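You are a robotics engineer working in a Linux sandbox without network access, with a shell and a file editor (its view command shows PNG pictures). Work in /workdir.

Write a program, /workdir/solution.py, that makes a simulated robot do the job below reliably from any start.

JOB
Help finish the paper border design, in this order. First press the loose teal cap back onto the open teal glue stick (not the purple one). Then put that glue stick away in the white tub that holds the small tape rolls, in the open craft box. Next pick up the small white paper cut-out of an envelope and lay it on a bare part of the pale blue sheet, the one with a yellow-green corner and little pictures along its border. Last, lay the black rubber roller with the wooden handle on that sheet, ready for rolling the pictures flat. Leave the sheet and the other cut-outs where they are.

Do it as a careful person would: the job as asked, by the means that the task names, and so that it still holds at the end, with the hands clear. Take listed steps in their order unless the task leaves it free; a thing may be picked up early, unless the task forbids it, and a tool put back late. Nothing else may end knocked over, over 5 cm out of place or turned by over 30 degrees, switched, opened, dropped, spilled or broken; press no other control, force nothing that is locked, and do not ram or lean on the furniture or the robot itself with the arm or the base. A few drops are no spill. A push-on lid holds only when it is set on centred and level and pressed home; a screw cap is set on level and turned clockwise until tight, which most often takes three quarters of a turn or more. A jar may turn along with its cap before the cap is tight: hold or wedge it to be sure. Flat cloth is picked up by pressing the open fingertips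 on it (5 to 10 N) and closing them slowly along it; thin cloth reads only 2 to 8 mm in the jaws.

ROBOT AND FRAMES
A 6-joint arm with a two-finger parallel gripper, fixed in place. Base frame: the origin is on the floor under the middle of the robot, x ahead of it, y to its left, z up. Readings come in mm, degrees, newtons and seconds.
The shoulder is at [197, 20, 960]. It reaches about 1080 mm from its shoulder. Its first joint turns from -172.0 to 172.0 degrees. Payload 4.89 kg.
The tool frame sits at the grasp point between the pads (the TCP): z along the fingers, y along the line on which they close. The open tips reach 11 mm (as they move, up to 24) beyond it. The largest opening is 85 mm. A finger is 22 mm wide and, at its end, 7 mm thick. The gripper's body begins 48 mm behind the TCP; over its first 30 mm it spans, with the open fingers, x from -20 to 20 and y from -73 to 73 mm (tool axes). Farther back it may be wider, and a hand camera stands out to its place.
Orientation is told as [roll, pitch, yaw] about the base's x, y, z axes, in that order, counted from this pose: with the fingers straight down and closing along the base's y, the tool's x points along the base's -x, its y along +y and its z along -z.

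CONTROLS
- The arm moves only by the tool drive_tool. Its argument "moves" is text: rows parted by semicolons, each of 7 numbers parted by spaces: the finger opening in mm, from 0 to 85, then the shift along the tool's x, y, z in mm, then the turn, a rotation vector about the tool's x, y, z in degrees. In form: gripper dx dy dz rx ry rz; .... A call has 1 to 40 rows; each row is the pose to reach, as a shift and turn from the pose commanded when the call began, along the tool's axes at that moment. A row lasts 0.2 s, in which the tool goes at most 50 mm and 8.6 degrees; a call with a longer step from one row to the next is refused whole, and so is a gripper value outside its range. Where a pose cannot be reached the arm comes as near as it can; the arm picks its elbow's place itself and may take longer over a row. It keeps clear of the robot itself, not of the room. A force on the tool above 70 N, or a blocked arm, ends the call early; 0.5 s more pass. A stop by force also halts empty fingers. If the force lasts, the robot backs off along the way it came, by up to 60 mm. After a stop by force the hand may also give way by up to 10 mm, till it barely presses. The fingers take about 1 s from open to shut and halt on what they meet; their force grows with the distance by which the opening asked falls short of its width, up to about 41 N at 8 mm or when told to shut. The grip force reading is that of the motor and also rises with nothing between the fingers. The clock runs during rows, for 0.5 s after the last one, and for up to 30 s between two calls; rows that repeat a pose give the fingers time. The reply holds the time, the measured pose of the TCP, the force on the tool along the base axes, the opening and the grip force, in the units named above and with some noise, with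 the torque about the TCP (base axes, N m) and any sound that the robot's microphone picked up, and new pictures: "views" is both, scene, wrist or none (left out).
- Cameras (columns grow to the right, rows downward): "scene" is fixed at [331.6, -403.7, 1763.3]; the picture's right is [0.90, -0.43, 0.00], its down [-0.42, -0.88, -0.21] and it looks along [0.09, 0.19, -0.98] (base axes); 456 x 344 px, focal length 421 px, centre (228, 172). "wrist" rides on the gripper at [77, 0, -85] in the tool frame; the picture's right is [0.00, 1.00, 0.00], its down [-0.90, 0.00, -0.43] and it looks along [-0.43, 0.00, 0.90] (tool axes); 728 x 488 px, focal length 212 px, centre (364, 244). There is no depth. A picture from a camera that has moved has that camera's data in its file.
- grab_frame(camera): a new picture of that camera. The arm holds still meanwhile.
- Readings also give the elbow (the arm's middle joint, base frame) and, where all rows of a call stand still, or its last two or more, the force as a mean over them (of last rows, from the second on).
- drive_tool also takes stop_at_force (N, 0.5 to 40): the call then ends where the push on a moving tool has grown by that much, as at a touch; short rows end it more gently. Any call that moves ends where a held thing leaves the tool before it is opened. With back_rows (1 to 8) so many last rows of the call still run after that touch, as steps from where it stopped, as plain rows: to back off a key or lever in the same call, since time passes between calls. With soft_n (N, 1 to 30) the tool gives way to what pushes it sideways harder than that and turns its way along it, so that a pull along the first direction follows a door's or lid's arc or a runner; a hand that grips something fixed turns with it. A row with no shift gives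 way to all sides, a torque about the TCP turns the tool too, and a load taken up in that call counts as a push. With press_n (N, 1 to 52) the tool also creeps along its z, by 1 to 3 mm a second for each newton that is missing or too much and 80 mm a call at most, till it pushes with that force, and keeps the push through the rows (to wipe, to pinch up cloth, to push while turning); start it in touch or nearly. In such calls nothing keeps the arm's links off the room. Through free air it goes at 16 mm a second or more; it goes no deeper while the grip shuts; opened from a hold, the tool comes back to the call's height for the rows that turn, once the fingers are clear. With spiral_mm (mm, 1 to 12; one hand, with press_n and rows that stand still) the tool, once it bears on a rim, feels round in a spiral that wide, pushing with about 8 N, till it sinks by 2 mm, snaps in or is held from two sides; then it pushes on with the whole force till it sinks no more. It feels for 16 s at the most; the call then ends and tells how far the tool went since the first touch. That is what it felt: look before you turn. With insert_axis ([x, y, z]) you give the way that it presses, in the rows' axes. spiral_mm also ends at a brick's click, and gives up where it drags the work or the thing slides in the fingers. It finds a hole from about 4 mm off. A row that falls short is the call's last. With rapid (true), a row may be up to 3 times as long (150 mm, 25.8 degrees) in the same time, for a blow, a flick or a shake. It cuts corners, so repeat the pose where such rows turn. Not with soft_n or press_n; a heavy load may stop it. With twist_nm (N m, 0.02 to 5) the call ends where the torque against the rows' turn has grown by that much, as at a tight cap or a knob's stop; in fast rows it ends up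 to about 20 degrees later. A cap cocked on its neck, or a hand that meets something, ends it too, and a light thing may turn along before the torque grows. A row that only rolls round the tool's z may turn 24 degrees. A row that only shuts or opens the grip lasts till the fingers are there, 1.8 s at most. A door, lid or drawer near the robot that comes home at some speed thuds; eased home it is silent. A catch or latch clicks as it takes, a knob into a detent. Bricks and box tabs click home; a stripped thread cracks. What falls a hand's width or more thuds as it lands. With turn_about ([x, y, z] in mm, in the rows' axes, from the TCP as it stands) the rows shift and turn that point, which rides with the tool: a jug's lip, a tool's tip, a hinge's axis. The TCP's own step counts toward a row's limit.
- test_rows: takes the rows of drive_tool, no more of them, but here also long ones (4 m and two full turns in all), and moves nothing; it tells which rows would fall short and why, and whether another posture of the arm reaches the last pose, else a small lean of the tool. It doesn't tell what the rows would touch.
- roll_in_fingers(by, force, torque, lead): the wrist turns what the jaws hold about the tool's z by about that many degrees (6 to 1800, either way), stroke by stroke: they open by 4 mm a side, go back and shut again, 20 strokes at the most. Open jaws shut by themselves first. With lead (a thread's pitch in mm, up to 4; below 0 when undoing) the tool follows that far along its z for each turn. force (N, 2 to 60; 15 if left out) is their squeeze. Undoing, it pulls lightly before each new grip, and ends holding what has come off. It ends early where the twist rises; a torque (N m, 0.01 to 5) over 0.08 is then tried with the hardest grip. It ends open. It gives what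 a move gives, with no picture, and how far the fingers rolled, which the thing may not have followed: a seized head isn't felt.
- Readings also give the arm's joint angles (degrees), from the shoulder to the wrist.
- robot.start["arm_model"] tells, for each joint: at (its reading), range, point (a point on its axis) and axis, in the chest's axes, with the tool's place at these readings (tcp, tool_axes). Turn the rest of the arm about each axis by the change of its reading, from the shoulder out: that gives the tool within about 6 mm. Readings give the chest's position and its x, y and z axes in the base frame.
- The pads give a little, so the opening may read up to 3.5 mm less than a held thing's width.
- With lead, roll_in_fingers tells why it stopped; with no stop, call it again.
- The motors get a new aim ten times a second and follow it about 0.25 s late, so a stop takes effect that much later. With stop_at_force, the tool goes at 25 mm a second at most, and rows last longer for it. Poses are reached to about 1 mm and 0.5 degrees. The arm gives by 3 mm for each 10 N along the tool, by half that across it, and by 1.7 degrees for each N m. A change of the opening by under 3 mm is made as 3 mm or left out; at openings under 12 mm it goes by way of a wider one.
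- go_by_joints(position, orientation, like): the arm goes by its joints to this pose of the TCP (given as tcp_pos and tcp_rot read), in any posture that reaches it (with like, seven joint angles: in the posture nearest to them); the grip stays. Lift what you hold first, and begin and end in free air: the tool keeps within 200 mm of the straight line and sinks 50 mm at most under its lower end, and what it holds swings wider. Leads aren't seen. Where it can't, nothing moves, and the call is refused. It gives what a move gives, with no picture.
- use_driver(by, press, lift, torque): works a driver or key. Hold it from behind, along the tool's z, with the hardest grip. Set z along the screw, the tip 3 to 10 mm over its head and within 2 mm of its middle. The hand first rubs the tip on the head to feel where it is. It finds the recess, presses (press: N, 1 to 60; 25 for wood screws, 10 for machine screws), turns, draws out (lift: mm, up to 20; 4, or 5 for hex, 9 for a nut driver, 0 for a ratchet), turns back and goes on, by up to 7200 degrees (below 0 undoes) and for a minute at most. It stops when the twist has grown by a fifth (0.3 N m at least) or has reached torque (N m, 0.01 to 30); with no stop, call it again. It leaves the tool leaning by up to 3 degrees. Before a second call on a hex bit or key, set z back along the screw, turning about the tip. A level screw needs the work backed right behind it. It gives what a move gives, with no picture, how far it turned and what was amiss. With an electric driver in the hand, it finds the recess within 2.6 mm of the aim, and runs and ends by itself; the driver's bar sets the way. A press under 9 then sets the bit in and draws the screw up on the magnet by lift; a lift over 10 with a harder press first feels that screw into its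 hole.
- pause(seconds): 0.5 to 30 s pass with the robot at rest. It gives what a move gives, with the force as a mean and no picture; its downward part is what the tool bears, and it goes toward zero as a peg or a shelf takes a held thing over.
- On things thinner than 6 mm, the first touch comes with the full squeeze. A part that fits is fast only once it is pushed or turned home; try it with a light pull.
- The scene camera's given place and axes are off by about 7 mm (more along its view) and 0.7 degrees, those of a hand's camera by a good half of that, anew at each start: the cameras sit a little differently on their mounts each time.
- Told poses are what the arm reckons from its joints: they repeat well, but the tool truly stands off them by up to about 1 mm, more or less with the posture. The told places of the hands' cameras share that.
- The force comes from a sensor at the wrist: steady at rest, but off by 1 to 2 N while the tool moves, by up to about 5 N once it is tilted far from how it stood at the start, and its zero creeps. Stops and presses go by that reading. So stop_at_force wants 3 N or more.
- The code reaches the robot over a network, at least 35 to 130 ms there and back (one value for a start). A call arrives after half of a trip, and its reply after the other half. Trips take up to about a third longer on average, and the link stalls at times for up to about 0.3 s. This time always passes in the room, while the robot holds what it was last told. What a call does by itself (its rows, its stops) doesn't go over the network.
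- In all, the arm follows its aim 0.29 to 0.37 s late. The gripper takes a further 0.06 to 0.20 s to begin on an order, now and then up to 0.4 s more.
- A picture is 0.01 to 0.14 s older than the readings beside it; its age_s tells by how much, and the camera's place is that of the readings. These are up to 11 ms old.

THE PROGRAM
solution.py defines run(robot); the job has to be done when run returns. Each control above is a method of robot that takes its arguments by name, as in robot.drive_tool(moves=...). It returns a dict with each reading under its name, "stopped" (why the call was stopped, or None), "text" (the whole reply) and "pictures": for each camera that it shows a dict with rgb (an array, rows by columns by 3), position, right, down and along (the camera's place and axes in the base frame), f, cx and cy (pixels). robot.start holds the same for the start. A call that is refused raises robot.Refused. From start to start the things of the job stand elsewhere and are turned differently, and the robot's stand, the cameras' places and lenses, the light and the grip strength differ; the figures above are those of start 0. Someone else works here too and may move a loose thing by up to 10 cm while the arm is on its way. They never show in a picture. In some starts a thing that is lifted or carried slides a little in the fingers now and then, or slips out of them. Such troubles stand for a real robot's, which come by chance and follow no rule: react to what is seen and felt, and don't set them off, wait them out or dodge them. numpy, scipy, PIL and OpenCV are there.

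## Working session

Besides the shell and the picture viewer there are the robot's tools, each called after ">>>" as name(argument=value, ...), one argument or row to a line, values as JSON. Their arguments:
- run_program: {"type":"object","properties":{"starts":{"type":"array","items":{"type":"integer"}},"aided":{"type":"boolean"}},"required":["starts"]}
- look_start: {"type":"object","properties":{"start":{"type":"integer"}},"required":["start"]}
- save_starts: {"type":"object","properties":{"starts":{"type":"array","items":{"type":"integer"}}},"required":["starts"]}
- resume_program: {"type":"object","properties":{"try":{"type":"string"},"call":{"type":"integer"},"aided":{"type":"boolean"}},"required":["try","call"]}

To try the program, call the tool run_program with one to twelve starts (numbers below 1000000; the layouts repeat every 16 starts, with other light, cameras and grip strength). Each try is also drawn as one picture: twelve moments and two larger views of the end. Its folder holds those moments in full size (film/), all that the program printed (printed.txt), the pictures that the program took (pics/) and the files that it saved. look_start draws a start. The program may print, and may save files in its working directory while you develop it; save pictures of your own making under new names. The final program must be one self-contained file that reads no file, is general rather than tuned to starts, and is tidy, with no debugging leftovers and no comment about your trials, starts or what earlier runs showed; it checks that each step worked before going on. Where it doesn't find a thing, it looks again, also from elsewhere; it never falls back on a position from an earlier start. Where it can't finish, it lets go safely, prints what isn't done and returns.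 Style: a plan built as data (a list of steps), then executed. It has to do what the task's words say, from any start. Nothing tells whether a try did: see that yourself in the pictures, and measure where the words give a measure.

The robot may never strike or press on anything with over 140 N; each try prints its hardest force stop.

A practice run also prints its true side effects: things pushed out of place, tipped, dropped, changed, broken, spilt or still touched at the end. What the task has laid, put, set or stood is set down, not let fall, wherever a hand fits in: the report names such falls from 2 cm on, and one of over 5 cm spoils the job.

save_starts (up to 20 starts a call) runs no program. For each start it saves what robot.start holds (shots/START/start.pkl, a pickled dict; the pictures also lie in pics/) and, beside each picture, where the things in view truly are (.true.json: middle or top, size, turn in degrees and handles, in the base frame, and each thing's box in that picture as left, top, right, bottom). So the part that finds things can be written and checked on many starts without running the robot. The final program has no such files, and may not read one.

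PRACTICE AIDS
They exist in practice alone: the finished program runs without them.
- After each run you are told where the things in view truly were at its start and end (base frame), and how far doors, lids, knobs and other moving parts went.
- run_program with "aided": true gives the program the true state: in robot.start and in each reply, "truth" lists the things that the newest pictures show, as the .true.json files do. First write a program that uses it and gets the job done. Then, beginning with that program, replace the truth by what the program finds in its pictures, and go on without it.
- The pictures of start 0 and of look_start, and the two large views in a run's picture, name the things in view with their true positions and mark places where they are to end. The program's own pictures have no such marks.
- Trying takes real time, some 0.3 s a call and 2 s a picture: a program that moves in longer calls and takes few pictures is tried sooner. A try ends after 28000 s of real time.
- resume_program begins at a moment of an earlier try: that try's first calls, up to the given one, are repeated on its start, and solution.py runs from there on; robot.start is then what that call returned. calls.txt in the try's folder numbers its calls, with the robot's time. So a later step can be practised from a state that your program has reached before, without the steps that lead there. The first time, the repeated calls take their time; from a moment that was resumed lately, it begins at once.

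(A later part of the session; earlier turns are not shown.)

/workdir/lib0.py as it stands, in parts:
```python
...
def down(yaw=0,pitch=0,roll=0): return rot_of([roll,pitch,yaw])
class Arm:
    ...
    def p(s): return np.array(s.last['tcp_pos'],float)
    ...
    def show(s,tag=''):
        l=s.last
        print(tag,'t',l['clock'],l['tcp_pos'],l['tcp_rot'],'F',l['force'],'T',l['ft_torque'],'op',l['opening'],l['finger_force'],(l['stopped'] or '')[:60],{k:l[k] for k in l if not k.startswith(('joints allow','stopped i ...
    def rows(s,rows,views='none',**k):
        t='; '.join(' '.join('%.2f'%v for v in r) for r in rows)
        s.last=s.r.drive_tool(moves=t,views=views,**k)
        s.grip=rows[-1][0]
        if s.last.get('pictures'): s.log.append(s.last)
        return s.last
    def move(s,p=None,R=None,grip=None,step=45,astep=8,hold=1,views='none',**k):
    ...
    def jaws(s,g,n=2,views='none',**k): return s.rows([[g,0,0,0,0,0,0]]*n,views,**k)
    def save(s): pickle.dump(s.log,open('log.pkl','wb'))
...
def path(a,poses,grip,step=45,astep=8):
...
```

>>> resume_program(
  try="005_start0",
  call=8,
  aided=true,
)

```text
start 0: the program ran to its end; ended at 84 s after 16 calls; force stops 0; side effects: glue teal/cap is still touched; picture: runs/010_start0/film.png
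truly, at the start (base frame, mm): glue stick middle [485.0, -355.0, 796.0], turned -90.0 degrees; tape tub middle [483.0, -97.0, 777.0], turned -86.0 degrees; envelope cut-out middle [715.0, -304.0, 750.0], its own corners [[702.0, -277.0, 750.0], [695.0, -328.0, 751.0], [728.0, -333.0, 751.0], [735.0, -281.0, 750.0]], 100% lying open; border sheet middle [563.0, 106.0, 750.0], its own corners [[446.0, 238.0, 750.0], [464.0, -41.0, 750.0], [680.0, -26.0, 750.0], [662.0, 252.0, 750.0]], 100% lying open; rubber roller middle [485.0, -561.0, 762.0], turned -152.0 degrees; glue stick cap middle [462.0, -405.0, 832.0], turned -90.0 degrees; glue stick middle [462.0, -405.0, 796.0], turned -90.0 degrees; roller drum middle [426.0, -592.0, 766.0], turned to 2.9 degrees (shut 0.0, open 360.0); glue stick paste middle [485.0, -355.0, 797.0], slid to -0.0 (shut 0.0, open 48.0); glue stick wheel middle [485.0, -355.0, 756.0], turned to -0.0 degrees (shut 0.0, open 2880.0)
truly, at the end (base frame, mm): glue stick middle [485.0, -355.0, 796.0], turned -98.0 degrees; tape tub middle [483.0, -97.0, 777.0], turned -86.0 degrees; envelope cut-out middle [715.0, -304.0, 750.0], its own corners [[702.0, -277.0, 750.0], [695.0, -328.0, 751.0], [728.0, -333.0, 751.0], [735.0, -281.0, 750.0]], 100% lying open; border sheet middle [563.0, 106.0, 750.0], its own corners [[446.0, 238.0, 750.0], [464.0, -41.0, 750.0], [680.0, -26.0, 750.0], [662.0, 252.0, 750.0]], 100% lying open; rubber roller middle [485.0, -561.0, 762.0], turned -152.0 degrees; glue stick cap middle [482.0, -357.0, 851.0], turned -100.0 degrees; glue stick cap middle [462.0, -405.0, 832.0], turned -90.0 degrees; glue stick middle [462.0, -405.0, 796.0], turned -90.0 degrees; glue stick wheel middle [485.0, -355.0, 756.0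], turned to 6.5 degrees (shut 0.0, open 2880.0); cap cut-out middle [591.0, -406.0, 750.0], its own corners [[582.0, -389.0, 750.0], [584.0, -429.0, 751.0], [604.0, -402.0, 750.0], [598.0, -391.0, 750.0]], 100% lying open; box lid middle [548.0, -228.0, 769.0], turned to 188.0 degrees (shut 0.0, open 188.0); shoe cut-out middle [635.0, -371.0, 750.0], its own corners [[620.0, -358.0, 750.0], [637.0, -395.0, 751.0], [647.0, -361.0, 750.0], [639.0, -349.0, 750.0]], 100% lying open; clock cut-out middle [649.0, -427.0, 750.0], its own corners [[638.0, -410.0, 750.0], [631.0, -431.0, 751.0], [659.0, -442.0, 751.0], [665.0, -417.0, 750.0]], 100% lying open; roller drum middle [426.0, -592.0, 766.0], turned to 2.9 degrees (shut 0.0, open 360.0); camera cut-out middle [716.0, -415.0, 750.0], its own corners [[708.0, -393.0, 750.0], [699.0, -430.0, 751.0], [721.0, -436.0, 751.0], [730.0, -399.0, 750.0]], 100% lying open; paper tape roll middle [475.0, -107.0, 765.0], turned -90.0 degrees
truly, parts that move: roller drum turns from 0 (shut) to 360 (open) degrees: 2.9 at the start, 2.9 to 2.9 on the way, 2.9 at the end; glue stick paste slides from 0 (shut) to 48 (open) mm: -0 at the start, -0 to -0 on the way, 0 at the end; glue stick wheel turns from 0 (shut) to 2880 (open) degrees: -0 at the start, -0 to 6.8 on the way, 6.5 at the end; box lid turns from 0 (shut) to 188 (open) degrees: 188 at the start, 188 to 188 on the way, 188 at the end
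     [('stick', [485.0, -355.0, 796.0], 0), ('stick cap', [485.0, -355.0, 857.0], 0)]
touch [1.5, 0] t 20.4 [486.2, -355.4, 858.2] [-0.2, -0.1, 65.2] F [-0.1, 0.2, 0.6] T [-0.03, 0.0, -0.01] op 25.2 39.3 stopped in row 6: the force on the tool changed by as much a {}
spiral t 37.7 [483.8, -356.2, 858.3] [0.2, 0.1, 64.2] F [1.4, 1.4, 7.2] T [0.07, 0.14, 0.0] op 25.2 40.0  {'mean force': [-0.1, 0.5, 7.64], 'the tool went since the first touch': [-2.5, -0.8, 0.3]}
     [('stick', [483.0, -355.0, 796.0], 2), ('stick cap', [484.0, -356.0, 844.0], 0)]
 t 39.0 [483.9, -356.1, 864.4] [0.2, 0.1, 65.2] F [0.5, 0.2, -0.7] T [-0.04, 0.08, -0.01] op 25.2 39.3  {}
     [('stick', [485.0, -355.0, 796.0], 0), ('stick cap', [484.0, -356.0, 850.0], 0)]
touch [-1, 1.5] t 43.0 [483.9, -353.9, 858.1] [0.2, 0.0, 65.2] F [0.3, -0.1, 0.6] T [0.03, 0.04, -0.01] op 25.2 39.6 stopped in row 6: the force on the tool changed by as much a {}
spiral t 60.3 [482.1, -356.1, 858.1] [-0.3, -0.5, 63.9] F [1.7, 1.5, 7.3] T [0.03, 0.03, 0.0] op 25.2 39.3  {'mean force': [0.14, -0.27, 7.59], 'the tool went since the first touch': [-1.9, -2.1, 0.2]}
     [('stick', [485.0, -356.0, 796.0], 2), ('stick cap', [483.0, -356.0, 844.0], 1)]
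 t 61.6 [482.3, -356.3, 864.3] [0.2, -0.5, 64.9] F [0.4, 0.4, -0.9] T [-0.07, 0.06, -0.01] op 25.2 40.0  {}
     [('stick', [485.0, -355.0, 796.0], 0), ('stick cap', [482.0, -356.0, 850.0], 1)]
touch [0, -2.5] t 65.4 [484.5, -357.4, 858.2] [0.2, 0.0, 64.9] F [0.4, 0.2, 0.0] T [-0.02, 0.05, 0.0] op 25.2 39.4 stopped in row 6: the force on the tool changed by as much a {}
spiral t 82.7 [483.1, -358.3, 858.2] [-0.3, 0.0, 63.8] F [1.4, 0.9, 7.9] T [-0.04, -0.11, -0.01] op 25.2 39.5  {'mean force': [0.03, 0.86, 7.49], 'the tool went since the first touch': [-1.5, -0.7, 0.1]}
     [('stick', [484.0, -355.0, 796.0], 1), ('stick cap', [484.0, -358.0, 844.0], 0)]
 t 84.0 [481.8, -356.9, 864.5] [-0.3, 0.0, 64.9] F [0.0, 0.2, -0.8] T [-0.03, 0.01, -0.02] op 25.2 40.0  {}
     [('stick', [485.0, -355.0, 796.0], 0), ('stick cap', [482.0, -357.0, 851.0], 0)]
```

```bash
cd /workdir; cat > exp10.py <<'E'
def t2(a):
    t=a.last['truth']; t=t['things'] if isinstance(t,dict) else t
    print('    ',[(x['name'][5:],x['centre'],x['tilt']) for x in t if x['name'] in('glue stick','glue stick cap') and x['centre'][1]>-385])
    return [np.array(x['centre'])*[1,1,0] for x in t if x['name']=='glue stick' and x['centre'][1]>-385][0]
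def run(robot):
    a=Arm(robot); a.grip=0
    Y=65; Rd=down(Y); u=Rd[:,0]; v=Rd[:,1]
    a.jaws(0,views='wrist');s=t2(a)
    for off in ([0,1.5],[1.5,0],[-1.5,0],[1,-1.5],[0,2.5],[-1.5,-1.5]):
        c=s+off[0]*u+off[1]*v+[0,0,830]
        def pose(du,dz,th):
            R=Rd@Rot.from_rotvec([0,-th,0],degrees=True).as_matrix()
            assert th==0 or R[2,0]<0
            return c+du*u+[0,0,dz]-28.2*R[:,2],R
        a.move(*pose(3.5,8,16));a.move(*pose(3.5,8,16))
        P=[pose(3.5,4,16),pose(3.5,.8,16),pose(3.5,.8,16),pose(1,.8,16),pose(-2,.8,16),pose(-2,0,13),pose(-2,-.7,10),pose(-2,-1.5,7),pose(-2,-2.5,4),pose(-1.5,-4,1),pose(0,-6,0),pose(0,-8,0),pose(0,-8,0)]
        a.rows(path(a,P,0),stop_at_force=4,views='wrist');a.show('in %s'%off);t2(a)
        a.move([*a.p[:2],868],step=5,views='wrist');s=t2(a)
    a.save()
E
cat lib0.py exp10.py > solution.py
```

```text
(no output)
```

>>> resume_program(
  try="005_start0",
  call=8,
  aided=true,
)

```text
start 0: the program ran to its end; ended at 58 s after 25 calls; force stops 0; side effects: glue teal/cap is still touched; picture: runs/011_start0/film.png
truly, at the start (base frame, mm): glue stick middle [485.0, -355.0, 796.0], turned -90.0 degrees; tape tub middle [483.0, -97.0, 777.0], turned -86.0 degrees; envelope cut-out middle [715.0, -304.0, 750.0], its own corners [[702.0, -277.0, 750.0], [695.0, -328.0, 751.0], [728.0, -333.0, 751.0], [735.0, -281.0, 750.0]], 100% lying open; border sheet middle [563.0, 106.0, 750.0], its own corners [[446.0, 238.0, 750.0], [464.0, -41.0, 750.0], [680.0, -26.0, 750.0], [662.0, 252.0, 750.0]], 100% lying open; rubber roller middle [485.0, -561.0, 762.0], turned -152.0 degrees; glue stick cap middle [462.0, -405.0, 832.0], turned -90.0 degrees; glue stick middle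 [462.0, -405.0, 796.0], turned -90.0 degrees; roller drum middle [426.0, -592.0, 766.0], turned to 2.9 degrees (shut 0.0, open 360.0); glue stick paste middle [485.0, -355.0, 797.0], slid to -0.0 (shut 0.0, open 48.0); glue stick wheel middle [485.0, -355.0, 756.0], turned to -0.0 degrees (shut 0.0, open 2880.0)
truly, at the end (base frame, mm): glue stick middle [485.0, -355.0, 796.0], turned -90.0 degrees; tape tub middle [483.0, -97.0, 777.0], turned -86.0 degrees; envelope cut-out middle [715.0, -304.0, 750.0], its own corners [[702.0, -277.0, 750.0], [695.0, -328.0, 751.0], [728.0, -333.0, 751.0], [735.0, -281.0, 750.0]], 100% lying open; border sheet middle [563.0, 106.0, 750.0], its own corners [[446.0, 238.0, 750.0], [464.0, -41.0, 750.0], [680.0, -26.0, 750.0], [662.0, 252.0, 750.0]], 100% lying open; rubber roller middle [485.0, -561.0, 762.0], turned -152.0 degrees; glue stick cap middle [487.0, -353.0, 854.0], turned -100.0 degrees; glue stick cap middle [462.0, -405.0, 832.0], turned -90.0 degrees; glue stick paste middle [485.0, -355.0, 797.0], slid to 0.0 (shut 0.0, open 48.0); glue stick middle [462.0, -405.0, 796.0], turned -90.0 degrees; glue stick wheel middle [485.0, -355.0, 756.0], turned to 0.0 degrees (shut 0.0, open 2880.0); cap cut-out middle [591.0, -406.0, 750.0], its own corners [[582.0, -389.0, 750.0], [584.0, -429.0, 751.0], [604.0, -402.0, 750.0], [598.0, -391.0, 750.0]], 100% lying open; box lid middle [548.0, -228.0, 769.0], turned to 188.0 degrees (shut 0.0, open 188.0); shoe cut-out middle [635.0, -371.0, 750.0], its own corners [[620.0, -358.0, 750.0], [637.0, -395.0, 751.0], [647.0, -361.0, 750.0], [639.0, -349.0, 750.0]], 100% lying open; clock cut-out middle [649.0, -427.0, 750.0], its own corners [[638.0, -410.0, 750.0], [631.0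, -431.0, 751.0], [659.0, -442.0, 751.0], [665.0, -417.0, 750.0]], 100% lying open; camera cut-out middle [716.0, -415.0, 750.0], its own corners [[708.0, -393.0, 750.0], [699.0, -430.0, 751.0], [721.0, -436.0, 751.0], [730.0, -399.0, 750.0]], 100% lying open; roller drum middle [426.0, -592.0, 766.0], turned to 2.9 degrees (shut 0.0, open 360.0)
truly, parts that move: roller drum turns from 0 (shut) to 360 (open) degrees: 2.9 at the start, 2.9 to 2.9 on the way, 2.9 at the end; glue stick paste slides from 0 (shut) to 48 (open) mm: -0 at the start, -0 to -0 on the way, 0 at the end; glue stick wheel turns from 0 (shut) to 2880 (open) degrees: -0 at the start, -0 to -0 on the way, 0 at the end; box lid turns from 0 (shut) to 188 (open) degrees: 188 at the start, 188 to 188 on the way, 188 at the end
     [('stick', [485.0, -355.0, 796.0], 0), ('stick cap', [485.0, -355.0, 857.0], 0)]
in [0, 1.5] t 22.1 [484.3, -354.0, 850.3] [-0.2, -0.4, 65.0] F [0.2, -0.4, 0.2] T [0.03, 0.04, 0.01] op 25.2 39.5  {}
     [('stick', [485.0, -354.0, 796.0], 1), ('stick cap', [485.0, -354.0, 836.0], 1)]
     [('stick', [485.0, -354.0, 796.0], 1), ('stick cap', [485.0, -354.0, 854.0], 1)]
in [1.5, 0] t 29.5 [484.1, -355.7, 849.9] [-0.1, -0.2, 65.1] F [0.3, 0.1, -0.6] T [-0.01, 0.05, 0.01] op 25.2 39.4  {}
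     [('stick', [485.0, -355.0, 796.0], 0), ('stick cap', [484.0, -355.0, 836.0], 0)]
     [('stick', [485.0, -355.0, 796.0], 0), ('stick cap', [484.0, -355.0, 855.0], 0)]
in [-1.5, 0] t 36.9 [485.8, -352.6, 850.0] [-0.1, 0.1, 64.5] F [-0.2, 0.5, 0.0] T [-0.08, -0.03, 0.0] op 25.2 39.4  {}
     [('stick', [486.0, -354.0, 797.0], 2), ('stick cap', [486.0, -353.0, 836.0], 0)]
     [('stick', [485.0, -355.0, 796.0], 0), ('stick cap', [486.0, -353.0, 854.0], 0)]
in [1, -1.5] t 43.6 [485.0, -358.4, 858.6] [0.0, -9.8, 65.1] F [-0.3, 0.0, 0.1] T [0.0, 0.0, -0.02] op 25.2 39.7 stopped in row 9: the force on the tool changed by as much a {}
     [('stick', [486.0, -352.0, 797.0], 4), ('stick cap', [486.0, -356.0, 845.0], 10)]
     [('stick', [485.0, -355.0, 796.0], 0), ('stick cap', [486.0, -357.0, 854.0], 10)]
in [0, 2.5] t 49.7 [482.8, -355.7, 858.7] [-0.3, -6.4, 64.7] F [0.4, -0.6, -0.1] T [0.06, 0.07, 0.01] op 25.2 39.2 stopped in row 10: the force on the tool changed by as much  {}
     [('stick', [485.0, -354.0, 797.0], 2), ('stick cap', [484.0, -354.0, 845.0], 7)]
     [('stick', [485.0, -355.0, 796.0], 0), ('stick cap', [484.0, -354.0, 854.0], 7)]
in [-1.5, -1.5] t 56.7 [487.2, -353.8, 850.2] [0.1, -0.2, 65.0] F [0.0, 0.0, -0.3] T [0.0, 0.01, 0.0] op 25.2 39.6  {}
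     [('stick', [486.0, -354.0, 797.0], 2), ('stick cap', [487.0, -354.0, 836.0], 0)]
     [('stick', [485.0, -355.0, 796.0], 0), ('stick cap', [487.0, -353.0, 854.0], 0)]
```

```bash
cd /workdir
cat > exp11.py <<'E'
def run(robot):
    a=Arm(robot)
    T={t['name']:t for t in reversed(robot.start['truth']['things'] if isinstance(robot.start['truth'],dict) else robot.start['truth'])}
    o=np.array(T['envelope cut-out']['centre'])-[715,-304,750]; o[2]=0
    def see(tag,x,y,z,yaw=0,nadir=True,shift=True):
        p=np.array([x,y,z],float)+(o if shift else 0)
        if nadir: p[:2]+=77*np.array([np.cos(np.radians(yaw)),np.sin(np.radians(yaw))])
        d=p[:2]-[60,0]; r=np.linalg.norm(d)
        if r>820: p[:2]=np.array([60,0])+d*820/r
        a.move(p,down(yaw),hold=2,views='wrist'); a.last['tag']=tag
    for x,y in ((490,-720),(700,-650),(730,-350),(490,-350),(490,50),(730,50)): see('survey',x,y,1060)
    see('sheet',560,110,990)
    see('tub',483,-97,890); see('tub',500,-150,900,-45)
    see('stick',485,-355,890,-25); see('stick',485,-355,870,-25)
    for yaw in (-160,-40,80): see('cal',680,-370,880,yaw,False)
    see('cal',760,-450,900,20,False); see('cal',640,-300,860,-20,False)
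    see('env',715,-304,830); see('cap',850,-300,830); see('cap',850,-300,820,-30,False)
    a.move(np.array([780,-340,790])+o,down(0),grip=0); a.move(np.array([780,-340,765])+o,step=3,stop_at_force=3); a.last['tag']='touch'; a.log.append(a.last)
    a.move(a.p+[0,0,130],grip=85)
    r=T['rubber roller']['centre']
    see('roller',r[0],r[1],920,-45,shift=False); see('roller',r[0]+60,r[1]+80,920,-70,shift=False)
    see('edge',410,-335,900,-90)
    a.save()
E
cat lib0.py exp11.py > solution.py
```

```text
(no output)
```

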